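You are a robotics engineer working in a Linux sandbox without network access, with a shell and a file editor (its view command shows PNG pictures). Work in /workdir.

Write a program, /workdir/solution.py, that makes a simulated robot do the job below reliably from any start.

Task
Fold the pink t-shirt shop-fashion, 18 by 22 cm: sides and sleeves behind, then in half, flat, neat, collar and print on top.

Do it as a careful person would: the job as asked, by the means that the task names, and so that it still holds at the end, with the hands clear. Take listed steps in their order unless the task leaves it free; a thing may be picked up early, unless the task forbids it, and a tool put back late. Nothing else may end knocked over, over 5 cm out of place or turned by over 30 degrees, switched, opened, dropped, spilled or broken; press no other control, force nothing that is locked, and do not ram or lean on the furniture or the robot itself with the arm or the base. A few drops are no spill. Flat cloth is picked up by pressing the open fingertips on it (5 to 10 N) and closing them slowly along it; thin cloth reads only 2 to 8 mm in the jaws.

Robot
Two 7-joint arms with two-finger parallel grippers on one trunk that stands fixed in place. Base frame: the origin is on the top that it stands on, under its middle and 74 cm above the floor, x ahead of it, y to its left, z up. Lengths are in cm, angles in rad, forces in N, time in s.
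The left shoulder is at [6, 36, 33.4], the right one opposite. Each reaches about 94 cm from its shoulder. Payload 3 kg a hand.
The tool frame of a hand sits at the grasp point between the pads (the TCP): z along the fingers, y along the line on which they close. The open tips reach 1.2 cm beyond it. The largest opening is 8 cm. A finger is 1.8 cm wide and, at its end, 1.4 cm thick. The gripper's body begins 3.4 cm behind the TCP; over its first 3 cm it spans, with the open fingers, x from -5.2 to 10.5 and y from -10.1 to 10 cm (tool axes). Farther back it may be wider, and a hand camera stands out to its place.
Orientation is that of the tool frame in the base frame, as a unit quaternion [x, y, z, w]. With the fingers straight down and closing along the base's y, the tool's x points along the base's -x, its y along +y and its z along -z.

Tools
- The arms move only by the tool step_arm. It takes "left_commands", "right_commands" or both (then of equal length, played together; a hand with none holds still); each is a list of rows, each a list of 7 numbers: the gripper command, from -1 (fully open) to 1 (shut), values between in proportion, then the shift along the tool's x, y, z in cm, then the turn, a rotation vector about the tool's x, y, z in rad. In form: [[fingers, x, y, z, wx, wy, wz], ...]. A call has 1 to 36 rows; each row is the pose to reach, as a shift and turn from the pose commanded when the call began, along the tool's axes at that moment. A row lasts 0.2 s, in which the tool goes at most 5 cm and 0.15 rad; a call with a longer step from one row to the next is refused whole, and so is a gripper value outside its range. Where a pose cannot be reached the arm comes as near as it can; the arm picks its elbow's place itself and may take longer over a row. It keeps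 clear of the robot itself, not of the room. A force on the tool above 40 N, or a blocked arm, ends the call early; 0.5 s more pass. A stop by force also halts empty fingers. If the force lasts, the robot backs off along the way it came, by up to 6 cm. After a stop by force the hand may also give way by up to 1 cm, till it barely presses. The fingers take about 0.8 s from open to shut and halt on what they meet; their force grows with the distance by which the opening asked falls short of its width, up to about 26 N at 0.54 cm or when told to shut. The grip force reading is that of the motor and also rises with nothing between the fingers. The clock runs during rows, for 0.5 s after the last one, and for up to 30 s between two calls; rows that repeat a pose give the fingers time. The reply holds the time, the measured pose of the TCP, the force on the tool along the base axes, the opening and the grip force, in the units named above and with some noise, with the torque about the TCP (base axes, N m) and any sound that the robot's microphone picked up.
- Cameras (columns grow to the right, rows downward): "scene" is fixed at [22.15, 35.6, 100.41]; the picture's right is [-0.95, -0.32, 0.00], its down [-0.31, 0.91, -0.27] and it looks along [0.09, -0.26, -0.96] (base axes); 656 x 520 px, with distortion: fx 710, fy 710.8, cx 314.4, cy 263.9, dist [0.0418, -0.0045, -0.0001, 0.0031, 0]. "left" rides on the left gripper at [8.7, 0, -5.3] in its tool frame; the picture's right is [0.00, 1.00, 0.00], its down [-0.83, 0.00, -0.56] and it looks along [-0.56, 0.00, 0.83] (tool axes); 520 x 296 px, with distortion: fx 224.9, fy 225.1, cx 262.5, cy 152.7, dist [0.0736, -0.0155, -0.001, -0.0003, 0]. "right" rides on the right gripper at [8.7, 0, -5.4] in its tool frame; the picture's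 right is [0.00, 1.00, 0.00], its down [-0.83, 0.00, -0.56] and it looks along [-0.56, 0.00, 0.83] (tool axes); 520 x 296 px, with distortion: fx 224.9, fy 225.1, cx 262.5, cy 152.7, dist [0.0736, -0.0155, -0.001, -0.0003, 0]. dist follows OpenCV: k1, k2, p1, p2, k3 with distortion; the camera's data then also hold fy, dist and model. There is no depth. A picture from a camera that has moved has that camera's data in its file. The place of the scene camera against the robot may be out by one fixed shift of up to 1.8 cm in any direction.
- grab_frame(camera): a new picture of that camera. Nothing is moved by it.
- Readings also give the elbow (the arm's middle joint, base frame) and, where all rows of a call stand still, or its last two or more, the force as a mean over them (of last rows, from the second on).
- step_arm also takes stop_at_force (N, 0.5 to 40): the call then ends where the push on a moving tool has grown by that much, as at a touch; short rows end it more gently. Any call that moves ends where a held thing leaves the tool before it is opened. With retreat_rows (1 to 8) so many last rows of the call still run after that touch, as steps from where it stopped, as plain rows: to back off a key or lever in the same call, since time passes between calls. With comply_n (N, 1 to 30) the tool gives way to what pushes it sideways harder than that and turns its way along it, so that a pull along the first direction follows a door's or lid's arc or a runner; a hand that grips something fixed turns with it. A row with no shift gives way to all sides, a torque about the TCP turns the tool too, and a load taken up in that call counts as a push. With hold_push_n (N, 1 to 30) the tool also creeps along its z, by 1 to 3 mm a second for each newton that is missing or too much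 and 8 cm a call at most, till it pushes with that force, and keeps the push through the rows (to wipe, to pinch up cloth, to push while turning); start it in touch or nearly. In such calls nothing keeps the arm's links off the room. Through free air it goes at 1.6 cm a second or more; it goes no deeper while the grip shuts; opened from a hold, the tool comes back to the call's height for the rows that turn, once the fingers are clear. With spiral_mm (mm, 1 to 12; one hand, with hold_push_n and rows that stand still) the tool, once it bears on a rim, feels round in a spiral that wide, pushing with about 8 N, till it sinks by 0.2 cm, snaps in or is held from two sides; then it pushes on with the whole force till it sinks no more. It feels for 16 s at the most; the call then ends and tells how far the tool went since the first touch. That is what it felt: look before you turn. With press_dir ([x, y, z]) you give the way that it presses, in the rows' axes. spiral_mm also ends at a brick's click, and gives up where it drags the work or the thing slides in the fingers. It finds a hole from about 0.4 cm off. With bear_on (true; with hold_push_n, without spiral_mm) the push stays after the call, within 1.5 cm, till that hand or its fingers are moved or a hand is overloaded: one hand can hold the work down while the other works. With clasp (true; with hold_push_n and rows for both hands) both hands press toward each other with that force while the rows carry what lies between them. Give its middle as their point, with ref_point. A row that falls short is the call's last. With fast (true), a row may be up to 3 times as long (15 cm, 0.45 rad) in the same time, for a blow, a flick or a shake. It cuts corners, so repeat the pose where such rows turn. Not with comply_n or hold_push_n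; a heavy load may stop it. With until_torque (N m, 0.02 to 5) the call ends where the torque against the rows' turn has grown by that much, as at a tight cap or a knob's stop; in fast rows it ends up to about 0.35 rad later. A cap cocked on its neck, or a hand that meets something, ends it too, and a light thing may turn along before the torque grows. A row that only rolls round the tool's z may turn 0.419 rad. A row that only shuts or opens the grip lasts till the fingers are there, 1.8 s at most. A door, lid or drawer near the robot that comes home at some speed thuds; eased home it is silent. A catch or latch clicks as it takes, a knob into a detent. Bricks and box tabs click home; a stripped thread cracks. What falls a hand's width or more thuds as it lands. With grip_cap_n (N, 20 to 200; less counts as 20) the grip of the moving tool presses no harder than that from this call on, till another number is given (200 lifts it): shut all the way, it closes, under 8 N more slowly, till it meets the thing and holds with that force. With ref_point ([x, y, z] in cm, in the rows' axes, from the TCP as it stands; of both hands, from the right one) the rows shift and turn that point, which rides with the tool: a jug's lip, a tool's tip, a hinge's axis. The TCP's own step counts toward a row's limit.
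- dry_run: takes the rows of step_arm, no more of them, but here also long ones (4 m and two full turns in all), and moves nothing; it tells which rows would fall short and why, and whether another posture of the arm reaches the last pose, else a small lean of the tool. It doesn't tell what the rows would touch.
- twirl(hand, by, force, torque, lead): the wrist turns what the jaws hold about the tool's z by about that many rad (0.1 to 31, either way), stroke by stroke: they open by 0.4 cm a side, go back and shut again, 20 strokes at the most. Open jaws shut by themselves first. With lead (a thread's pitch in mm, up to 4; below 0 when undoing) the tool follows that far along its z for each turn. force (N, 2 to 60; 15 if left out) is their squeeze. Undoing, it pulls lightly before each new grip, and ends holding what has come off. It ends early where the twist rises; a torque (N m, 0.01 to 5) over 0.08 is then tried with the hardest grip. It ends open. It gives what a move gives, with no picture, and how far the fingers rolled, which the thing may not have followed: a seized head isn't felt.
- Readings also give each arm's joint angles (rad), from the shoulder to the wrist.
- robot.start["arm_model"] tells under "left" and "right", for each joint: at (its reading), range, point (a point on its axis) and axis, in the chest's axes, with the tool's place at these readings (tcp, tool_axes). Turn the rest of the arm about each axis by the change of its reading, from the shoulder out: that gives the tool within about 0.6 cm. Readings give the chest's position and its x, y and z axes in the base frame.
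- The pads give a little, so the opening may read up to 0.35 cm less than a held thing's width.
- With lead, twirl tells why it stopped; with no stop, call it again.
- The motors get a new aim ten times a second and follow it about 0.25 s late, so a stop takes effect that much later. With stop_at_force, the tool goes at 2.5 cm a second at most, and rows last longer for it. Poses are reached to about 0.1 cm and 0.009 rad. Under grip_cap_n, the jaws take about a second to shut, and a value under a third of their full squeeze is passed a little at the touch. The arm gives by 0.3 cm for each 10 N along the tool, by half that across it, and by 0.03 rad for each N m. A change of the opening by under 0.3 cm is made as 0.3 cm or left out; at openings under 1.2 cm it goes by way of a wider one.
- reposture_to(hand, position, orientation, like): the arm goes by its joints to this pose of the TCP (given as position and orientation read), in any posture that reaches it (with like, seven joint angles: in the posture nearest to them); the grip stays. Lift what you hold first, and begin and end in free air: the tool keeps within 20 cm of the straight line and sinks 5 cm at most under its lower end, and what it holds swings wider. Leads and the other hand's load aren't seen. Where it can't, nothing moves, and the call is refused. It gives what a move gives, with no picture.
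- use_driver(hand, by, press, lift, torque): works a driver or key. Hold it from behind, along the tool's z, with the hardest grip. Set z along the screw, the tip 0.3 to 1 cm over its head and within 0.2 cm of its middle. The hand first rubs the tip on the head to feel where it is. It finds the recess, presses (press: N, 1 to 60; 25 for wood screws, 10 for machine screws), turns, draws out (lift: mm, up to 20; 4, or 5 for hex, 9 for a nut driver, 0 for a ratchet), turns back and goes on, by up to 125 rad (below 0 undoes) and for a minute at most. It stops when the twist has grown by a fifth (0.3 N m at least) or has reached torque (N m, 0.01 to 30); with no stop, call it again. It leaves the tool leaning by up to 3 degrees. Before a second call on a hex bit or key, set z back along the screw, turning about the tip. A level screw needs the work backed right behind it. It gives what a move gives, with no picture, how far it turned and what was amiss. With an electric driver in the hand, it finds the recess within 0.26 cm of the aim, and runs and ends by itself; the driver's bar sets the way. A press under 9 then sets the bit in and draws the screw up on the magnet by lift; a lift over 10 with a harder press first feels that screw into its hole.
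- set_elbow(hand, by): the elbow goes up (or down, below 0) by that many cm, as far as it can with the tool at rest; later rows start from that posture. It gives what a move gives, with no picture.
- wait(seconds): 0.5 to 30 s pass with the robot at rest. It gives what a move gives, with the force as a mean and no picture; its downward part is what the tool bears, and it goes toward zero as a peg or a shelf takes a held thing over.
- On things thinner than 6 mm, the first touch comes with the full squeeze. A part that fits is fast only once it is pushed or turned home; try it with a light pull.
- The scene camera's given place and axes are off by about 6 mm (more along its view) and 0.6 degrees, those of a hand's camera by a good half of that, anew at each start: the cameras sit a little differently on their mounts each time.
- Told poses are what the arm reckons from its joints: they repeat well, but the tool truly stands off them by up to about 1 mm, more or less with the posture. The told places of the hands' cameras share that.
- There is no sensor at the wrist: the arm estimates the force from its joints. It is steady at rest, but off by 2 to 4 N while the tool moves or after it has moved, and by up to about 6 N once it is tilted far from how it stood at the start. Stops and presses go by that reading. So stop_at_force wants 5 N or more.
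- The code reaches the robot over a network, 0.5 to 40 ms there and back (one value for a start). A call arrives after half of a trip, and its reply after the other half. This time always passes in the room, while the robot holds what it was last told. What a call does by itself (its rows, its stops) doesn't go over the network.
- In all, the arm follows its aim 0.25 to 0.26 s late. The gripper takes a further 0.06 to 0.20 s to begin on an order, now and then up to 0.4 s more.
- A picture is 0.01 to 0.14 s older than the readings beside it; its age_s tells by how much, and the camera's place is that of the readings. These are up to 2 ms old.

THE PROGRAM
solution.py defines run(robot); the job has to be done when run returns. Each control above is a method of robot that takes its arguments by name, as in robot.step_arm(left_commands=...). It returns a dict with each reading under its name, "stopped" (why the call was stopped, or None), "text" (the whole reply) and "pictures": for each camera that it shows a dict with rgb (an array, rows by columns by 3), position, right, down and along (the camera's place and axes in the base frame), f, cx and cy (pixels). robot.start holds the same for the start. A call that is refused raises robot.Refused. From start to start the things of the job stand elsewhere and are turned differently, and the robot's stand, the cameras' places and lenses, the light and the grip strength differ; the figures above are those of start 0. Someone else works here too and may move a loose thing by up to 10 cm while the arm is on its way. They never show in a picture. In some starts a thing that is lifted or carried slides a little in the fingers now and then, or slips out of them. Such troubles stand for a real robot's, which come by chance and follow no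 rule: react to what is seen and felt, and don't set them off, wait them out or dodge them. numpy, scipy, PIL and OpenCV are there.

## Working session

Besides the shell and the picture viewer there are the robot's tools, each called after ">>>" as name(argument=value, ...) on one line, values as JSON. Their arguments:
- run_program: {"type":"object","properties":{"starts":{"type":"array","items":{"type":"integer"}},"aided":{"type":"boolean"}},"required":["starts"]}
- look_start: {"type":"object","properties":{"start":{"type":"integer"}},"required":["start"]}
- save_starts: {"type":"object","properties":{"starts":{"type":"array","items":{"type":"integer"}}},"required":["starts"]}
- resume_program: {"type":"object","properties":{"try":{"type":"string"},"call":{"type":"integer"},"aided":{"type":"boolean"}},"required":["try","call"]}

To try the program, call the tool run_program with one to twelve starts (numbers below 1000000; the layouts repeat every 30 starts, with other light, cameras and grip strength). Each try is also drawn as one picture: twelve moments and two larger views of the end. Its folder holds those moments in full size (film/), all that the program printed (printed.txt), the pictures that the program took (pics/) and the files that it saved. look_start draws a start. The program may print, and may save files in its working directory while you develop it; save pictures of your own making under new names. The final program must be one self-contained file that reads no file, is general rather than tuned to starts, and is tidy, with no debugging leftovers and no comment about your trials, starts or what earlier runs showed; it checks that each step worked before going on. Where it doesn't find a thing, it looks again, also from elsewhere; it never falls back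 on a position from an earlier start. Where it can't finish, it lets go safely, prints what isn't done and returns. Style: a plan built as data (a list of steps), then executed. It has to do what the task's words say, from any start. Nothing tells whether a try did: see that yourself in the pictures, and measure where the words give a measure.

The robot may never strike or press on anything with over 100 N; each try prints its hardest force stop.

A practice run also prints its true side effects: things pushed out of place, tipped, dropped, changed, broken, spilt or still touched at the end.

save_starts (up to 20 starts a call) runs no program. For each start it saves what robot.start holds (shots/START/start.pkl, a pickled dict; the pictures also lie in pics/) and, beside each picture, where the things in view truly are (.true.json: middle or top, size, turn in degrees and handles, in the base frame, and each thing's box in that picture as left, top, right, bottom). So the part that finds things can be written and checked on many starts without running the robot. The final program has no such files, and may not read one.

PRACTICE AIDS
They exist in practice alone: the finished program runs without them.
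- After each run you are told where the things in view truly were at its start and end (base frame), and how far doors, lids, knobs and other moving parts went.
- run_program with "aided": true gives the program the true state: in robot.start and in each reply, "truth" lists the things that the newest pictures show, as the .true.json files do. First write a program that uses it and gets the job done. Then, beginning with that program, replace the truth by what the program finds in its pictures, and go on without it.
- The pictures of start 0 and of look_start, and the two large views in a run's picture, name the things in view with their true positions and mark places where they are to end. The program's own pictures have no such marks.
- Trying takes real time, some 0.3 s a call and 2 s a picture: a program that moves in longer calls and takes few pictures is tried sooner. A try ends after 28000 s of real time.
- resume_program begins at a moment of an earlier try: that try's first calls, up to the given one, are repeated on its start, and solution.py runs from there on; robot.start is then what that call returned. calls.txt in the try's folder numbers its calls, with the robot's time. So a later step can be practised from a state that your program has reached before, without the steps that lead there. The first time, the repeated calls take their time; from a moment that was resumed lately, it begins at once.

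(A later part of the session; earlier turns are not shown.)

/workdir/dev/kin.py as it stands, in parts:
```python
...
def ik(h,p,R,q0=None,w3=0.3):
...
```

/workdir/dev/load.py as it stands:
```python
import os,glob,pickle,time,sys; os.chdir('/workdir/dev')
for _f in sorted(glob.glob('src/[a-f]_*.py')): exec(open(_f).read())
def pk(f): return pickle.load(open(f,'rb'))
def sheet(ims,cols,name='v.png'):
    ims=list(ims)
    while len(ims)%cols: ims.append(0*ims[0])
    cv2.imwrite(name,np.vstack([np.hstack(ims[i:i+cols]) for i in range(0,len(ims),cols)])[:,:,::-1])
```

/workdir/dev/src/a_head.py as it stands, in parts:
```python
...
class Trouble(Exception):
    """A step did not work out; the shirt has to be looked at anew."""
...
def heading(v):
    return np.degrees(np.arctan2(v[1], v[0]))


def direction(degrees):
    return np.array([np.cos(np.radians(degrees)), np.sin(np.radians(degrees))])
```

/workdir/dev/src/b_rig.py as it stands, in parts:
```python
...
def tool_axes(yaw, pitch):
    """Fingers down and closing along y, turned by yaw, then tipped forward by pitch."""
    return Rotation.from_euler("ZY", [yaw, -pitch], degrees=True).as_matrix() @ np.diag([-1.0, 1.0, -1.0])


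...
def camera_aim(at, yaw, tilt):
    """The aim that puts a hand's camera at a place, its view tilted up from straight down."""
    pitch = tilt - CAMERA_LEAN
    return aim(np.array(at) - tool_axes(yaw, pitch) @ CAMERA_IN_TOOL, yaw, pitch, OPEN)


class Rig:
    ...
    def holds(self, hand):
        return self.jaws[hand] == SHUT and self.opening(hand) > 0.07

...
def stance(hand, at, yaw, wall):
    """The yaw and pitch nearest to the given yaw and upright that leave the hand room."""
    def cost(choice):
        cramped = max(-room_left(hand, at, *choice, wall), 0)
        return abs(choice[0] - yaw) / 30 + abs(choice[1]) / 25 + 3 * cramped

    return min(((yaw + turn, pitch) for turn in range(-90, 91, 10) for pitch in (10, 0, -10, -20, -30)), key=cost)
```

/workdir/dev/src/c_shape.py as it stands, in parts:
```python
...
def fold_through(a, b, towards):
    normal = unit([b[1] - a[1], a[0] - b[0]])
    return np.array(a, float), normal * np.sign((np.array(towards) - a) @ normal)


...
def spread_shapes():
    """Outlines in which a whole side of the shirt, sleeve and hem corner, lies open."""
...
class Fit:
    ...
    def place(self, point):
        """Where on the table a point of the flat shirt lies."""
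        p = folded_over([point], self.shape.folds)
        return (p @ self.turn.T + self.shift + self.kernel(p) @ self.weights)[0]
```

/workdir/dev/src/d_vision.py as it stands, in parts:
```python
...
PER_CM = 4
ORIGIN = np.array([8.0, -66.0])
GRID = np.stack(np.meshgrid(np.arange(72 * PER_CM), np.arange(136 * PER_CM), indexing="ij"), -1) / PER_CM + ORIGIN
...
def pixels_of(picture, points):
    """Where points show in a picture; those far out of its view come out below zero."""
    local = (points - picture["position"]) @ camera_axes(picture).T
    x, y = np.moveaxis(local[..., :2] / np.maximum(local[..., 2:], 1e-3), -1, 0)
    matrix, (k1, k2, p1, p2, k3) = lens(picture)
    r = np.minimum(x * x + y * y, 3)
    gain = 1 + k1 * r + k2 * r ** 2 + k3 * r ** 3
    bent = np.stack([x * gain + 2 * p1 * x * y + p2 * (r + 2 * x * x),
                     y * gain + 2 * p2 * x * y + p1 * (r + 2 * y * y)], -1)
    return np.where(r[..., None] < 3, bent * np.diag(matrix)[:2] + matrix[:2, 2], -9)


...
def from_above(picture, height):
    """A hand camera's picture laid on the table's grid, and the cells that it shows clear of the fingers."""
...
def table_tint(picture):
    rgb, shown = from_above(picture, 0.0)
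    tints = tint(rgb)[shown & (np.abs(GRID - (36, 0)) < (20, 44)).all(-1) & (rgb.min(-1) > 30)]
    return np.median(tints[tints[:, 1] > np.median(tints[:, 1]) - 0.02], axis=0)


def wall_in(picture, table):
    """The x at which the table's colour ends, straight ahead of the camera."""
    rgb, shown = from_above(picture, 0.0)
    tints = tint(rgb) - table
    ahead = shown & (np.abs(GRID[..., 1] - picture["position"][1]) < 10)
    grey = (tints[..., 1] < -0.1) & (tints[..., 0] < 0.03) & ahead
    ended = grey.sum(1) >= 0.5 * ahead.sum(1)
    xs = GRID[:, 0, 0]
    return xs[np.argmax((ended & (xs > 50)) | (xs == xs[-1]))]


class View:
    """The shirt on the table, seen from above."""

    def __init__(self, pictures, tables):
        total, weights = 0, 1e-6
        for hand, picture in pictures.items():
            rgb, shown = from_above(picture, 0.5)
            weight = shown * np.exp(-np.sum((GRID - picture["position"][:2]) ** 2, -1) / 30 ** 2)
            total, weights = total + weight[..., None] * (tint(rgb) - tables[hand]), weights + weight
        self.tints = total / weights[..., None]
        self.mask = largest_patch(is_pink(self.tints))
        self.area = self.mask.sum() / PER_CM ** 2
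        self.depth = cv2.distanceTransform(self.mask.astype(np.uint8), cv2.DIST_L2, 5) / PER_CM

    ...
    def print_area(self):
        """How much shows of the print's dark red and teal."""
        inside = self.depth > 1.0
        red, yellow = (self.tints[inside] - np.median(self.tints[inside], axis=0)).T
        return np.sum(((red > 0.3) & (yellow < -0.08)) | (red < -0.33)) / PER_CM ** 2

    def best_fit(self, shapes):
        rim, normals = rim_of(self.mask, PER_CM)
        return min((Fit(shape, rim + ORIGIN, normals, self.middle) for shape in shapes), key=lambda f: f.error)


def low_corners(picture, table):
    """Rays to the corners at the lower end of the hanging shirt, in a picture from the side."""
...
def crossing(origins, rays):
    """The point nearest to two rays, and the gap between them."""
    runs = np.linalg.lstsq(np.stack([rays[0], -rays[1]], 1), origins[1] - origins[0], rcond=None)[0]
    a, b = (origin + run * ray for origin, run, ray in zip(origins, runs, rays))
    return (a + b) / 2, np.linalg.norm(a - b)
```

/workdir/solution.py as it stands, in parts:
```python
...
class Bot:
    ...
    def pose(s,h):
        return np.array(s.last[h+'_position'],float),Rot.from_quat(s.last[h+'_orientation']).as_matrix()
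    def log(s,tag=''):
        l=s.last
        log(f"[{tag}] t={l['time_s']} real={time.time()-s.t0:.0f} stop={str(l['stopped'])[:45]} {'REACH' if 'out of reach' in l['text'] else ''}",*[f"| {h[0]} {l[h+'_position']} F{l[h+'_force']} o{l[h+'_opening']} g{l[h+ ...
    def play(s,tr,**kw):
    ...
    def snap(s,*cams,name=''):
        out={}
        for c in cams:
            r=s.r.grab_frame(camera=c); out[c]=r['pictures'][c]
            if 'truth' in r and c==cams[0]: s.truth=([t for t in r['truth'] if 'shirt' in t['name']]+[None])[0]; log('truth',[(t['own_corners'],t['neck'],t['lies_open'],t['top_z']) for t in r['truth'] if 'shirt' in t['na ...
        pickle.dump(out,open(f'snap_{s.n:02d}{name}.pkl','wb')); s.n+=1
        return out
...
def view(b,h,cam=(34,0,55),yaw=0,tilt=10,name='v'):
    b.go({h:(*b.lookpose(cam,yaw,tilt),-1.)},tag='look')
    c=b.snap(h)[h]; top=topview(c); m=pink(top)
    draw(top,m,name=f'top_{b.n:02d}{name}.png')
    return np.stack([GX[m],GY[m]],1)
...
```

View /workdir/dev/v.png

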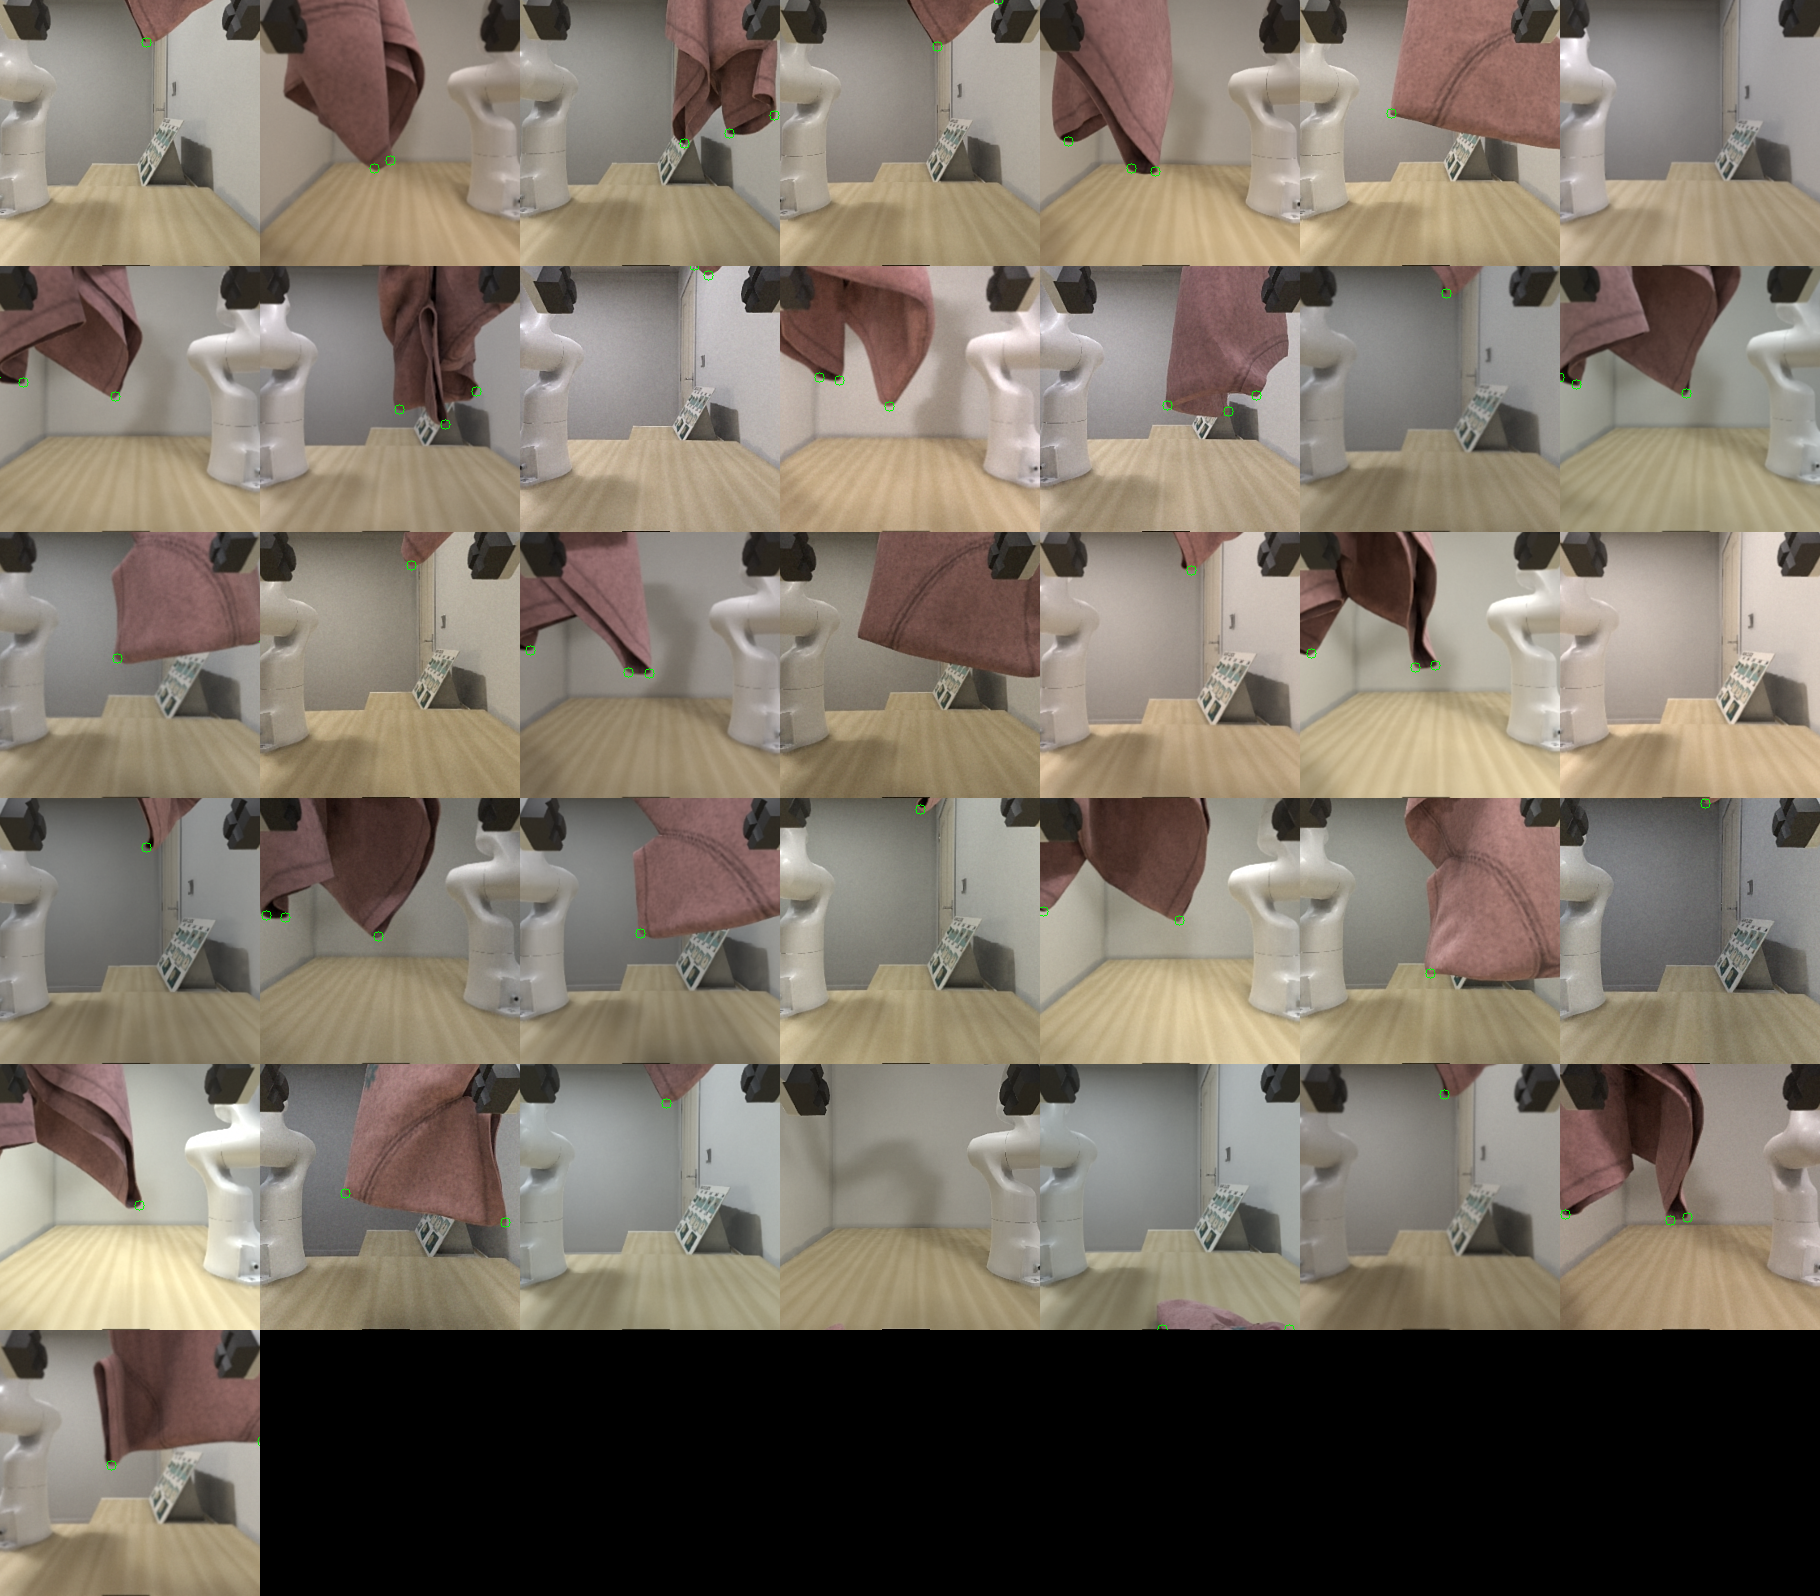

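```bash
cd /workdir/dev/src; python3 - <<'E'
p='d_vision.py'
s=open(p).read()
s=s.replace('''    return xs[np.argmax((ended & (xs > 50)) | (xs == xs[-1]))]''','''    return xs[np.argmax((ended & (xs > 50)) | (xs == xs[-1]))] - 1.0''')
s=s.replace('''        self.tints = total / weights[..., None]
''','''        self.tints, self.shown = total / weights[..., None], weights > 1e-5
''')
s=s.replace('''    def best_fit(self''','''    def shift_to(self, later, point):
        """How far the cloth round a point lies off in a later view, or None if it is not there."""
        row, column = np.round((point - ORIGIN) * PER_CM).astype(int)
        half, reach = 6 * PER_CM, 3 * PER_CM

        def window(mask, size):
            return cv2.getRectSubPix(mask.astype(np.float32), (2 * size + 1,) * 2, (float(column), float(row)))

        shown = window(later.shown, half)
        misfit = cv2.matchTemplate(window(self.mask, half + reach), window(later.mask, half), cv2.TM_SQDIFF,
                                   mask=shown) / max(shown.sum(), 1)
        shifts = (reach - np.moveaxis(np.indices(misfit.shape), 0, -1)) / PER_CM
        best = np.unravel_index(np.argmin(misfit + 0.01 * np.linalg.norm(shifts, axis=-1)), misfit.shape)
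        return shifts[best] if misfit[best] < 0.15 and np.abs(shifts[best]).max() < 2.8 else None

    def best_fit(self''')
open(p,'w').write(s)
E
cat > e_skills.py <<'E'


# ---------------------------------------------------------------- handling the shirt

PINCH_JAWS = 3.2
SLEEVE_GRIP, HEM_GRIP = np.array([21.6, 10.2]), np.array([13.4, 40.4])
HANG_X = 40.0


class Folder:
    """The robot at its table, with what it last saw there."""

    def __init__(self, robot):
        self.rig = Rig(robot)
        self.tables, self.wall, self.view = {}, None, None

    # ---- looking

    def look(self):
        """Look down on the table with both hands; look to the sides too if the shirt isn't there."""
        rig = self.rig
        for y in (0, 18, -18):
            rig.move({h: aim((None, None, max(rig.at(h)[2], 22))) for h in HANDS},
                     {h: camera_aim((34, y + 16 * SIDE[h], 52), 0, 8) for h in HANDS})
            pictures = {h: rig.picture(h) for h in HANDS}
            if self.wall is None:
                self.tables = {h: table_tint(pictures[h]) for h in HANDS}
                self.wall = min(wall_in(pictures[h], self.tables[h]) for h in HANDS)
            self.view = View(pictures, self.tables)
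            if self.view.area > 120:
                return
        raise Trouble("the shirt is not to be seen")

    def close_view(self, hand):
        return View({hand: self.rig.picture(hand)}, self.tables)

    # ---- taking hold and letting go

    def pinch(self, grips, height=3.0):
        """Pinch the cloth up from the table. Grips: for each hand a point, a yaw and a pitch."""
        rig = self.rig
        hover = {h: aim(np.r_[p, height - 2] - 12 * tool_axes(yaw, pitch)[:, 2], yaw, pitch, OPEN)
                 for h, (p, yaw, pitch) in grips.items()}
        rig.reach({h: aim((*a[:2], 26), *a[3:]) for h, a in hover.items()}, hover)
        points = {}
        for h, (p, _, _) in grips.items():
            shift = self.view.shift_to(self.close_view(h), p)
            if shift is None:
                raise Trouble("the shirt does not lie where it was seen")
            points[h] = p + shift
        rig.reach({h: aim((*p, height), jaws=PINCH_JAWS) for h, p in points.items()})
        rig.move({h: aim((*p, 0.3)) for h, p in points.items()}, stop_at_force=6)
        rig.move({h: aim() for h in grips} | {"rows": 2}, {h: aim(jaws=1.4) for h in grips} | {"rows": 3},
                 {h: aim(jaws=SHUT) for h in grips} | {"rows": 1}, {h: aim() for h in grips}, hold_push_n=7)
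        self.check_hold(*grips)
        return points

    def check_hold(self, *hands):
        for hand in hands:
            if not self.rig.holds(hand):
                raise Trouble(f"the {hand} hand has no cloth")

    def release(self, hands=HANDS):
        rig = self.rig
        rig.move({h: aim(jaws=PINCH_JAWS) for h in hands},
                 {h: aim(rig.at(h) + (0, 0, 4)) for h in hands} | {"speed": 2},
                 {h: aim(rig.at(h) + (0, 0, 12)) for h in hands})

    def let_go(self):
        """Put down whatever is held, in the middle of the table, and raise the hands."""
        rig = self.rig
        holders = [h for h in HANDS if rig.holds(h) and rig.at(h)[2] > 20]
        idle = [h for h in HANDS if h not in holders]
        if idle:
            rig.move({h: aim(jaws=OPEN) for h in idle},
                     {h: aim((None, None, max(rig.at(h)[2], 30))) for h in idle},
                     {h: aim((38, 34 * SIDE[h], 40), 0, 0) for h in idle})
        if holders:
            rig.move({h: aim((46, 14 * SIDE[h] * (len(holders) - 1), 42), 0, 0) for h in holders},
                     {h: aim((32, None, 8)) for h in holders})
            self.release(holders)

    # ---- untangling

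    def lift_heap(self):
        """Pinch the shirt wherever it is easy to reach; returns the hand that has it."""
        rig, middle = self.rig, self.view.middle
        hand = "left" if middle[1] > 0 else "right"
        other = OTHER[hand]
        rig.move({other: aim((40, 32 * SIDE[other], 34), 90 * SIDE[hand], 40),
                  hand: camera_aim((max(middle[0], 30), middle[1], 42), 0, 0)})
        self.view = self.close_view(hand)
        if self.view.area < 120:
            raise Trouble("the shirt does not lie where it was seen")
        inner = GRID[self.view.depth > min(5.0, 0.7 * self.view.depth.max())]
        point = inner[np.argmin(np.linalg.norm(inner - (44, 10 * SIDE[hand]), axis=1))]
        self.pinch({hand: (point, *stance(hand, point, heading(point - BASE[hand]), self.wall))}, height=7.5)
        rig.move({hand: aim((None, None, 14))}, {hand: aim((HANG_X, 14 * SIDE[hand], 38), -30 * SIDE[hand], 10)},
                 {hand: self.hanging_aim(hand, 63), "ease": True})
        self.check_hold(hand)
        return hand

    @staticmethod
    def hanging_aim(hand, height):
        return aim((HANG_X, 0, height), -60 * SIDE[hand], 45)

    def lowest_corner(self, hand):
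        """The lowest corner of the shirt that the other hand holds up, from two pictures."""
        rig, plumb, side = self.rig, self.rig.at(OTHER[hand]), SIDE[hand]
        origins, rays = [], []
        for dx, z in ((6, 34), (-6, 26)):
            rig.move({hand: camera_aim((plumb[0] + dx, plumb[1] + 29 * side, z), -90 * side, 90)})
            picture = rig.picture(hand)
            origins.append(np.array(picture["position"]))
            rays.append(low_corners(picture, self.tables[hand]))
        crossings = [crossing(origins, (a, b)) for a in rays[0] for b in rays[1]]
        corners = [(p[2] + 2 * gap, p) for p, gap in crossings
                   if gap < 1.2 and np.linalg.norm((p - plumb)[:2]) < 15 and 12 < p[2] < plumb[2] - 18]
        return min(corners, key=lambda c: c[0])[1] if corners else None

    def catch_lowest_corner(self, hand):
        """Take the hanging shirt's lowest corner; the holder turns it if it is not found or missed."""
        rig, holder, side = self.rig, OTHER[hand], SIDE[hand]
        for turn in (45, -90, 65, -45, 0):
            corner = self.lowest_corner(hand)
            self.check_hold(holder)
            if corner is not None and corner[2] < 22 and rig.at(holder)[2] < 72:
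                rig.move({holder: aim((None, None, 75)), "ease": True})
                continue
            if corner is not None and corner[2] > 18:
                grip = corner + (0, -0.4 * side, 1.8)
                away = aim(grip + (0, 9 * side, 0), -90 * side, 88, OPEN)
                rig.move({hand: away}, {hand: aim(grip), "speed": 3}, {hand: aim(jaws=SHUT)}, {hand: aim()})
                if rig.holds(hand):
                    return
                rig.move({hand: aim(jaws=OPEN)}, {hand: away})
            rig.move({holder: aim(yaw=rig.yaw[holder] + turn * side), "ease": True})
        raise Trouble("the hanging shirt's corner could not be caught")

    def hand_over(self, hand):
        """The other hand lets go, and this one holds the shirt up."""
        rig, other, side = self.rig, OTHER[hand], SIDE[hand]
        rig.move({hand: aim((HANG_X, 13 * side, 54), -80 * side, 55),
                  other: aim((HANG_X, -13 * side, 60), 80 * side, 20)})
        self.check_hold(hand)
        rig.move({other: aim(jaws=OPEN)},
                 {other: aim((42, -27 * side, 60), 90 * side, 35), hand: aim((HANG_X, 8 * side, 68), -60 * side, 45)},
                 {other: aim((46, -24 * side, 40), 90 * side, 55), hand: self.hanging_aim(hand, 75), "ease": True})
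        self.check_hold(hand)

    def spread(self):
        """Pass the shirt from corner to corner till two far ones are held, then lay it out."""
        rig = self.rig
        hand = OTHER[self.lift_heap()]
        for catches in range(1, 5):
            self.catch_lowest_corner(hand)
            span = np.linalg.norm(rig.at("left") - rig.at("right"))
            if catches == 4 or catches > 1 and span > 42:
                break
            self.hand_over(hand)
            hand = OTHER[hand]
        far = min(self.wall - 7, 60)

        def both(x, z, yaw, pitch):
            return {h: aim((x, SIDE[h] * (span + 3.5) / 2, z), -SIDE[h] * yaw, pitch) for h in HANDS}

        rig.move(both(far - 13, 44, 50, 30), both(far - 13, 39, 20, 20) | {"rows": 5})
        self.check_hold(*HANDS)
        rig.move(both(far, 39, 15, 20), both(far - 4, 31, 15, 15), both(far - 32, 2.8, 40, -28))
        self.release()

    # ---- folding

    def side_grips(self, fit, side):
        """For each hand its point on one side of the flat shirt, its place and its stance there."""
        own = [SLEEVE_GRIP * (side, 1), HEM_GRIP * (side, 1)]
        own.sort(key=lambda p: -fit.place(p)[1])
        places = [fit.place(p) for p in own]
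        yaw = heading(places[0] - places[1]) - 90
        return (dict(zip(HANDS, own)),
                {h: (p, *stance(h, p, yaw, self.wall)) for h, p in zip(HANDS, places)})

    def lay_face_down(self, fit):
        """Lift the shirt by one side, lay it on its face and fold that side over as it comes down."""
        rig = self.rig
        own, grips = min((self.side_grips(fit, s) for s in fit.shape.sides),
                         key=lambda g: sum(abs(yaw) + abs(pitch) for _, yaw, pitch in g[1].values()))
        left, right = (grips[h][0] for h in HANDS)
        beyond = (self.view.middle - right) @ direction(heading(left - right) - 90) > 0
        face_up = self.view.print_area() > 3
        travel = -1 if beyond != face_up else 1
        middle = 41.0 if travel > 0 else min(41.0, self.wall - 27)
        length = np.abs(own["left"] - own["right"])[1] - 1.0
        reach = {h: abs(own[h][0]) for h in HANDS}

        def hanging(front, lift=0.0, pitch=0.0):
            return {h: aim((middle + travel * front, SIDE[h] * length / 2, reach[h] - front + 1.5 + lift), 0, pitch)
                    for h in HANDS}

        self.pinch(grips)
        rig.move({h: aim((None, None, 8)) for h in HANDS}, hanging(-8, 19), hanging(-8, 19) | {"rows": 5})
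        self.check_hold(*HANDS)
        edge = FOLDED_WIDTH / 2
        legs = [hanging(-21, 5, -travel * 20), hanging(-18, 0, -travel * 20), hanging(edge, 0, travel * 10 - 5)]
        for angle in np.radians((115, 140, 165, 180)):
            legs.append({h: aim((middle + travel * (edge + (reach[h] - edge) * np.cos(angle)), None,
                                 2.8 + 0.8 * (reach[h] - edge) * np.sin(angle))) for h in HANDS} | {"speed": 3})
        rig.move(*legs)
        self.check_hold(*HANDS)
        self.release()

    def fold_second_side(self, fit):
        rig, (side,) = self.rig, fit.shape.sides
        edge = np.array([fit.place((-side * FOLDED_WIDTH / 2, v)) for v in (8, 14, 20, 26, 32, 38)])
        along = np.linalg.svd(edge - edge.mean(0))[2][0]
        _, across = fold_through(edge.mean(0), edge.mean(0) + along, self.view.middle)
        _, grips = self.side_grips(fit, side)
        points = self.pinch(grips)
        flaps = {h: (p - edge.mean(0)) @ across - FOLDED_WIDTH - 0.5 for h, p in points.items()}
        ends = {h: stance(h, points[h] - 2 * flaps[h] * across, grips[h][1], self.wall) for h in HANDS}
        legs = []
        for share in np.linspace(0, 1, 11)[1:]:
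            angle = share * np.pi
            legs.append({h: aim((*points[h] - flaps[h] * (1 - np.cos(angle)) * across,
                                 2.0 + share + 0.8 * flaps[h] * np.sin(angle)),
                                *np.multiply(grips[h][1:], 1 - share) + np.multiply(ends[h], share)) for h in HANDS})
        rig.move(*legs)
        self.check_hold(*HANDS)
        self.release()
E
cat > z_dev.py <<'E'


# ======== development hooks
import pickle, time, traceback
LOG = open('log.txt', 'a', buffering=1); T0 = time.time(); N = [0, 0]; TRUTH = [None]
def log(*a): print(*a, file=LOG)
def r1(x): return np.round(np.array(x, float), 1).tolist()
_move = Rig.move
def move(self, *legs, **o):
    import sys
    f = sys._getframe(1); name = f.f_code.co_name if f.f_code.co_name != 'reach' else f.f_back.f_code.co_name
    try: _move(self, *legs, **o)
    finally:
        l = self.reading
        log(f"[{name}] t={l['time_s']} real={time.time()-T0:.0f} {str(l['stopped'])[:90] if l['stopped'] else ''} {'REACH' if 'out of reach' in l['text'] else ''}",
            *[f"| {h[0]} {r1(self.pose(h)[:5])} F{l[h+'_force']} o{l[h+'_opening']} g{l[h+'_grasp_force']}" for h in HANDS])
        if 'out of reach' in l['text']: log('   ', l['text'][:400].replace('\n', ' '))
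Rig.move = move
LASTPIC = {}
def picture(self, hand):
    import sys
    r = self.robot.grab_frame(camera=hand); p = r['pictures'][hand]; LASTPIC[hand] = p
    t = ([t for t in r.get('truth', []) if 'shirt' in t['name']] + [None])[0]; TRUTH[0] = t or TRUTH[0]
    f = sys._getframe(1); f = f.f_back if f.f_code.co_name.startswith('<') else f
    pickle.dump({hand: p, 'truth': t}, open(f'snap_{N[0]:03d}_{f.f_code.co_name}.pkl', 'wb')); N[0] += 1
    return p
Rig.picture = picture
def overlay(view, pics, fit=None, pts=()):
    acc, ws = 0, 1e-6
    for p in pics:
        rgb, shown = from_above(p, .5); w = (shown * np.exp(-np.sum((GRID - p['position'][:2]) ** 2, -1) / 12 ** 2) * 1e4 + shown * 1e-3)[..., None]
        acc = acc + w * rgb; ws = ws + w
    im = np.ascontiguousarray((acc / ws).astype(np.uint8))
    px = lambda p: tuple(np.round((np.array(p[:2]) - ORIGIN) * PER_CM).astype(int)[::-1].tolist())
    for x in range(10, 80, 10):
        for y in range(-60, 70, 10): cv2.circle(im, px((x, y)), 1, (0, 0, 255), -1)
    if fit:
        for p in fit.shape.rim[::2] @ fit.turn.T + fit.shift: im[tuple(np.clip(px(p)[::-1], 0, np.array(im.shape[:2]) - 1))] = (0, 255, 0)
        for s in fit.shape.sides:
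            for g in (SLEEVE_GRIP, HEM_GRIP): cv2.circle(im, px(fit.place(g * (s, 1))), 3, (255, 255, 0), 1)
    for p in pts: cv2.circle(im, px(p), 2, (0, 255, 255), 1)
    return np.ascontiguousarray(im[::-1, ::-1])
def note(F, name, fit=None):
    t = TRUTH[0]
    log('LOOK', name, 'area', round(F.view.area), 'print', round(F.view.print_area(), 1), 'wall', F.wall, fit and (fit.shape.name, fit.shape.sides, round(fit.error, 2)),
        t and (t['own_corners'], t['neck'], t['lies_open'], t['top_z']))
    im = overlay(F.view, LASTPIC.values(), fit, t['own_corners'] + [t['neck']] if t else ())
    cv2.putText(im, f"{name} {fit.shape.name} {fit.error:.2f}" if fit else name, (130, 14), 0, .45, (255, 255, 255), 1)
    cv2.imwrite(f'top_{N[1]:02d}_{name}.png', im[:, :, ::-1]); N[1] += 1
_lc = Folder.lowest_corner
def lowest_corner(self, hand):
    c = _lc(self, hand); log('corner', c is not None and r1(c), TRUTH[0] and TRUTH[0]['own_corners']); return c
Folder.lowest_corner = lowest_corner
_sh = View.shift_to
def shift_to(self, later, p):
    s = _sh(self, later, p); log('shift', r1(p), s); return s
View.shift_to = shift_to
E
cat > zz_exp.py <<'E'


def run(robot):
    F = Folder(robot); S = spread_shapes(); ONE = [s for s in S if s.name == 'one side folded']
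    stage = 'spread'
    while F.rig.reading['time_s'] < 135:
        try:
            F.look()
            if stage == 'done':
                note(F, 'second'); break
            fit = F.view.best_fit(ONE if stage == 'second' else S); note(F, stage, fit)
            if stage == 'second':
                if fit.error > 2.2: break
                F.fold_second_side(fit); stage = 'done'
            elif fit.error < 2.0:
                F.lay_face_down(fit); stage = 'second'
            elif F.rig.reading['time_s'] < 75: F.spread()
            else: break
        except Trouble as e:
            log('TROUBLE', e)
            try: F.let_go()
            except Trouble as e: log('TROUBLE2', e)
    print(stage, F.rig.reading['time_s'])
E
cd ..; cat > mk.sh <<'E'
cd /workdir/dev/src; cat [a-f]_*.py z_dev.py zz_exp.py > /workdir/solution.py
E
sh mk.sh
cat > fake.py <<'E'
# kinematic dry run of solution.py with canned pictures: checks IK of every 3rd row
import sys,os,pickle,glob,numpy as np
os.chdir('/workdir/dev'); exec(open('kin.py').read())
class Fake:
    class Refused(Exception): pass
    def __init__(s,start=0,check=True):
        s.start=pickle.load(open(f'/workdir/shots/{start}/start.pkl','rb')); s.r={k:v for k,v in s.start.items() if k!='pictures'}; s.r['stopped']=None; s.r['text']=''
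        s.q={h:np.array(s.r[h+'_joint angles']) for h in('left','right')}; s.check=check
    def step_arm(s,**k):
        r=dict(s.r)
        for h in('left','right'):
            if h+'_commands' not in k: continue
            rows=np.array(k[h+'_commands']); assert len(rows)<=36 and np.isfinite(rows).all()
            d=np.diff(np.vstack([np.zeros(7),rows]),axis=0); assert np.linalg.norm(d[:,1:4],axis=1).max()<5
            Rs=Rot.from_rotvec(np.vstack([np.zeros(3),rows[:,4:]])); assert (Rs[:-1].inv()*Rs[1:]).magnitude().max()<.15
            p0=np.array(r[h+'_position']); R0=Rot.from_quat(r[h+'_orientation']).as_matrix()
            for i,row in enumerate(rows):
                p=p0+R0@row[1:4]; R=R0@Rot.from_rotvec(row[4:]).as_matrix()
                if s.check and (i%3==2 or i==len(rows)-1):
                    s.q[h],e=ik(h,p,R,s.q[h],.1)
                    if e>.5: print('  IK',round(r['time_s'],1),h,p.round(1),round(e,1),s.q[h].round(2))
            if 'stop_at_force' in k: p[2]=1.6
            r[h+'_position']=p.tolist(); r[h+'_orientation']=Rot.from_matrix(R).as_quat().tolist(); r[h+'_opening']=max((1-rows[-1,0])*4,.3)
        r['time_s']+=len(rows)*.2+.5; s.r=r; return r
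E
cat > t2.py <<'E'
exec(open('/workdir/dev/fake.py').read()); _ik=ik
G={}; exec(open('/workdir/solution.py').read(),G); globals().update({k:G[k] for k in('Folder','View','table_tint','spread_shapes','Rig','OTHER')})
pk=lambda f:{k:v for k,v in pickle.load(open(f,'rb')).items() if k!='truth'}
for st,wall,corner in((6,72,(35,3,27)),(0,62,(47,-5,31))):
    d=f'../runs/008_start{st}/'; T={'right':table_tint(pk(d+'snap_00.pkl')['right']),'left':table_tint(pk(d+'snap_01.pkl')['left'])}
    F=Folder(Fake(st)); F.tables=T; F.wall=wall
    V=View(pk(d+'snap_01.pkl'),T); Rig.picture=lambda s,h:pk(d+'snap_01.pkl')['left']
    F.look(); F.view=V; F.close_view=lambda h:F.view
    def lc(h):
        for dx,z in((6,34),(-6,26)): F.rig.move({h:G['camera_aim']((40+dx,29*G['SIDE'][h],z),-90*G['SIDE'][h],90)})
        return np.array(corner,float)
    F.lowest_corner=lc
    F.spread(); print('spread',F.rig.reading['time_s'])
    F.look(); F.view=View(pk('../runs/008_start6/snap_15.pkl'),{'left':table_tint(pk('../runs/008_start6/snap_15.pkl')['left'])}); fit=F.view.best_fit(spread_shapes())
    if st==0: F.view.print_area=lambda:9
    print(F.side_grips(fit,fit.shape.sides[0]))
    F.lay_face_down(fit); print('lay',F.rig.reading['time_s'])
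    F.look(); F.view=View(pk('../runs/008_start6/snap_15.pkl'),{'left':table_tint(pk('../runs/008_start6/snap_15.pkl')['left'])}); F.fold_second_side(F.view.best_fit(spread_shapes()[2:3]))
    for yaw in(-105,-15,-125):
        F.rig.move({'left':G['aim']((40,0,75),yaw,45),'right':G['aim']((40,-30,30),0,0)})
E
python3 t2.py 2>&1 | tail -50; python3 - <<'E'
import pickle,numpy as np
for s in range(0,30):
    d=pickle.load(open(f'/workdir/shots/{s}/start.pkl','rb')); print(s,np.round(d['left_position']),np.round(d['right_position']),end=' | ' if s%2==0 else '\n')
E
```

```text
-49 -30 left [24.  15.   1.5] err 0.00 [ 0.86  0.31  0.    2.71 -0.    0.64  0.  ] elb [17. 23. 61.] wr [26. 13. 24.]
0 -30 left [24.  15.   1.5] err 0.00 [ 0.77  0.29 -0.    2.76  0.67  0.59  0.12] elb [18. 24. 61.] wr [27. 16. 24.]
0 0 left [24.  15.   1.5] err 0.00 [ 1.19  0.33  0.    2.81  1.58 -0.   -0.4 ] elb [13. 19. 61.] wr [16. 12. 22.]
-58 -30 left [16.  20.   1.5] err 0.00 [ 1.01  0.21  0.    2.96 -0.    0.49  0.  ] elb [14. 23. 63.] wr [17. 18. 24.]
0 -30 left [16.  20.   1.5] err 0.00 [ 0.92  0.21 -0.    2.98  0.99  0.49 -0.08] elb [15. 24. 63.] wr [19. 19. 24.]
0 0 left [16.  20.   1.5] err 0.00 [ 1.25  0.33 -0.01  2.82  2.63  0.01 -1.39] elb [12. 19. 61.] wr [14. 11. 22.]
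-49 -30 left [20.  20.   1.5] err 0.00 [ 0.85  0.24  0.    2.9  -0.    0.53  0.  ] elb [16. 24. 62.] wr [22. 18. 24.]
0 -30 left [20.  20.   1.5] err 0.00 [ 0.77  0.23 -0.    2.92  0.77  0.52 -0.01] elb [17. 25. 62.] wr [23. 20. 24.]
0 0 left [20.  20.   1.5] err 0.00 [ 1.16  0.33 -0.    2.81  2.33 -0.   -1.17] elb [13. 19. 61.] wr [17. 12. 22.]
-42 -30 left [24.  20.   1.5] err 0.00 [ 0.73  0.27  0.    2.82 -0.    0.58  0.  ] elb [18. 25. 62.] wr [26. 18. 24.]
0 -30 left [24.  20.   1.5] err 0.00 [ 0.64  0.26 -0.    2.84  0.6   0.56  0.05] elb [19. 26. 62.] wr [27. 20. 24.]
0 0 left [24.  20.   1.5] err 0.00 [ 1.07  0.33 -0.    2.81  2.   -0.   -0.93] elb [15. 20. 61.] wr [19. 13. 22.]
-48 -30 left [16.  25.   1.5] err 0.00 [-0.36  0.37  0.83  3.02 -0.86  0.58  0.57] elb [24. 36. 61.] wr [22. 25. 23.]
0 -30 left [16.  25.   1.5] err 0.00 [ 1.85  0.38 -0.91  3.02  1.28  0.75 -0.39] elb [ 8. 18. 61.] wr [19. 22. 24.]
0 0 left [16.  25.   1.5] err 0.00 [ 1.09  0.31 -0.07  2.9   2.84  0.07 -1.82] elb [15. 21. 61.] wr [18. 16. 22.]
-38 -30 left [20.  25.   1.5] err 0.00 [ 0.46  0.21  0.16  2.99 -0.12  0.47  0.08] elb [18. 28. 63.] wr [23. 24. 24.]
0 -30 left [20.  25.   1.5] err 0.00 [ 0.61  0.21 -0.    3.    0.68  0.47 -0.08] elb [18. 28. 63.] wr [23. 24. 24.]
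0 0 left [20.  25.   1.5] err 0.00 [ 0.84  0.33 -0.01  2.82  2.81  0.01 -1.98] elb [18. 23. 61.] wr [24. 17. 22.]
-31 -30 left [24.  25.   1.5] err 0.00 [ 0.55  0.24  0.    2.9  -0.    0.53  0.  ] elb [19. 28. 62.] wr [26. 24. 24.]
0 -30 left [24.  25.   1.5] err 0.00 [ 0.49  0.23 -0.    2.91  0.49  0.52 -0.  ] elb [20. 29. 62.] wr [27. 25. 24.]
0 0 left [24.  25.   1.5] err 0.00 [ 0.85  0.33 -0.    2.81  2.35 -0.   -1.5 ] elb [18. 22. 61.] wr [23. 16. 22.]
air
right [38  0 12] err 7.97 [-0.65  0.98  1.18  2.74  0.   -0.56 -1.09] elb [ 33. -47.  48.] wr [ 28. -17.  23.]
right [38  0 12] err 0.00 [ 0.66  0.22  0.    2.56  2.    0.86 -2.76] elb [ 18. -27.  62.] wr [ 35. -14.  29.]
right [38  0 12] err 7.67 [-0.99  1.71  1.02  2.74 -0.27 -0.56 -1.72] elb [ 29. -58.  25.] wr [ 27. -19.  18.]
right [38  0 12] err 0.00 [ 0.55  0.32 -0.    2.58  2.04  1.19 -2.91] elb [ 21. -27.  61.] wr [ 36. -18.  26.]
right [38  0 12] err 7.75 [-0.98  1.71  0.86  2.67 -0.88 -0.56 -1.33] elb [ 28. -58.  24.] wr [ 26. -21.  12.]
right [38  0 12] err 0.00 [ 0.64  0.48 -0.17  2.55  2.07  1.58 -3.  ] elb [ 24. -24.  58.] wr [ 37. -21.  21.]
right [38  0 20] err 5.34 [-0.75  0.58  1.44  2.83 -0.   -0.56 -0.68] elb [ 25. -43.  59.] wr [ 26. -17.  29.]
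right [38  0 20] err 0.00 [ 0.68 -0.02 -0.    2.62  1.87  0.78 -2.53] elb [ 12. -31.  65.] wr [ 33. -14.  37.]
right [38  0 20] err 8.36 [ 2.15 -1.52 -1.84  2.83  0.   -0.56 -1.65] elb [ 30. -58.  33.] wr [ 27. -20.  26.]
right [38  0 20] err 0.00 [ 0.57  0.06 -0.    2.65  1.99  1.1  -2.73] elb [ 14. -31.  64.] wr [ 34. -18.  33.]
right [38  0 20] err 7.35 [ 2.1  -1.71 -2.1   2.8  -0.6  -0.56 -1.5 ] elb [ 28. -59.  25.] wr [ 26. -20.  19.]
right [38  0 20] err 0.00 [ 0.48  0.2  -0.    2.65  2.03  1.44 -2.88] elb [ 19. -29.  63.] wr [ 36. -21.  28.]
right [38  0 35] err 0.00 [ 1.49 -0.39 -0.75  2.87 -0.23 -0.44 -0.16] elb [ 11. -43.  65.] wr [ 26. -19.  38.]
right [38  0 35] err 0.00 [ 0.69 -0.38 -0.    2.62  1.49  0.73 -2.01] elb [  3. -39.  66.] wr [ 30. -16.  49.]
right [38  0 35] err 4.22 [ 1.89 -0.67 -1.12  2.89  0.   -0.56 -0.61] elb [ 18. -50.  60.] wr [ 25. -18.  37.]
right [38  0 35] err 0.00 [ 0.6  -0.35 -0.    2.66  1.79  0.95 -2.3 ] elb [  4. -38.  66.] wr [ 31. -18.  46.]
right [38  0 35] err 8.07 [ 2.07 -1.43 -1.49  2.9   0.   -0.56 -1.41] elb [ 28. -59.  38.] wr [ 27. -20.  35.]
right [38  0 35] err 0.00 [ 0.52 -0.26 -0.    2.7   1.98  1.24 -2.51] elb [  6. -36.  66.] wr [ 33. -21.  42.]
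left [38  0 72] err 0.00 [ 0.84  0.17 -0.    0.76  0.    2.21  0.01] elb [15. 26. 63.] wr [32.  7. 93.]
left [38  0 72] err 0.00 [ 0.85 -0.37 -0.    1.63 -0.    1.36  0.01] elb [ 3. 39. 66.] wr [26. 13. 86.]
left [38  0 72] err 0.00 [ 0.84 -0.63 -0.    2.13 -0.01  0.59  0.01] elb [-2. 45. 64.] wr [23. 17. 75.]
left [38  0 72] err 0.00 [ 0.78 -0.62 -0.02  2.41 -0.35 -0.23  0.33] elb [-2. 44. 64.] wr [26. 17. 64.]
spread 39.8
({'left': array([13.4, 40.4]), 'right': array([21.6, 10.2])}, {'left': (array([26.99275118, 24.12049939]), np.float64(40.10225465408726), -20), 'right': (array([50.31779034,  4.61929898]), np.float64(50.10225465408726), 0)})
lay 58.800000000000004
spread 39.599999999999994
({'left': array([13.4, 40.4]), 'right': array([21.6, 10.2])}, {'left': (array([26.99275118, 24.12049939]), np.float64(40.10225465408726), -20), 'right': (array([50.31779034,  4.61929898]), np.float64(40.10225465408726), 0)})
lay 58.6
0 [39. 56. 34.] [56.  5. 35.] | 1 [46. 48. 36.] [55.  9. 30.]
2 [37. 45. 31.] [55. 10. 36.] | 3 [45. 50. 34.] [48.  0. 35.]
4 [38. 48. 31.] [56.  6. 34.] | 5 [42. 53. 36.] [48.  3. 26.]
6 [42. 54. 29.] [54.  1. 27.] | 7 [40. 55. 34.] [56. 10. 30.]
8 [37. 46. 29.] [54.  6. 29.] | 9 [46. 49. 32.] [52.  0. 36.]
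10 [45. 52. 33.] [55.  8. 36.] | 11 [44. 52. 36.] [56.  5. 32.]
12 [40. 56. 30.] [53.  9. 26.] | 13 [43. 54. 35.] [55.  2. 29.]
14 [40. 44. 27.] [61. 10. 27.] | 15 [41. 53. 29.] [56.  7. 35.]
16 [46. 49. 31.] [55.  4. 33.] | 17 [40. 54. 29.] [61. 10. 27.]
18 [39. 53. 28.] [59.  7. 26.] | 19 [34. 45. 32.] [53.  9. 35.]
20 [46. 49. 33.] [54.  7. 33.] | 21 [38. 49. 31.] [56.  5. 32.]
22 [41. 48. 30.] [54. 11. 27.] | 23 [45. 53. 35.] [56.  7. 32.]
24 [40. 53. 33.] [55.  5. 27.] | 25 [32. 50. 32.] [55.  8. 28.]
26 [35. 42. 31.] [48.  2. 26.] | 27 [44. 47. 36.] [48.  3. 29.]
28 [35. 42. 32.] [65.  5. 29.] | 29 [46. 49. 32.] [57.  1. 27.]
```

```bash
cd /workdir/dev; sed -i '/^if __name__/,$d' kin.py
sh mk.sh
```

```text
(no output)
```

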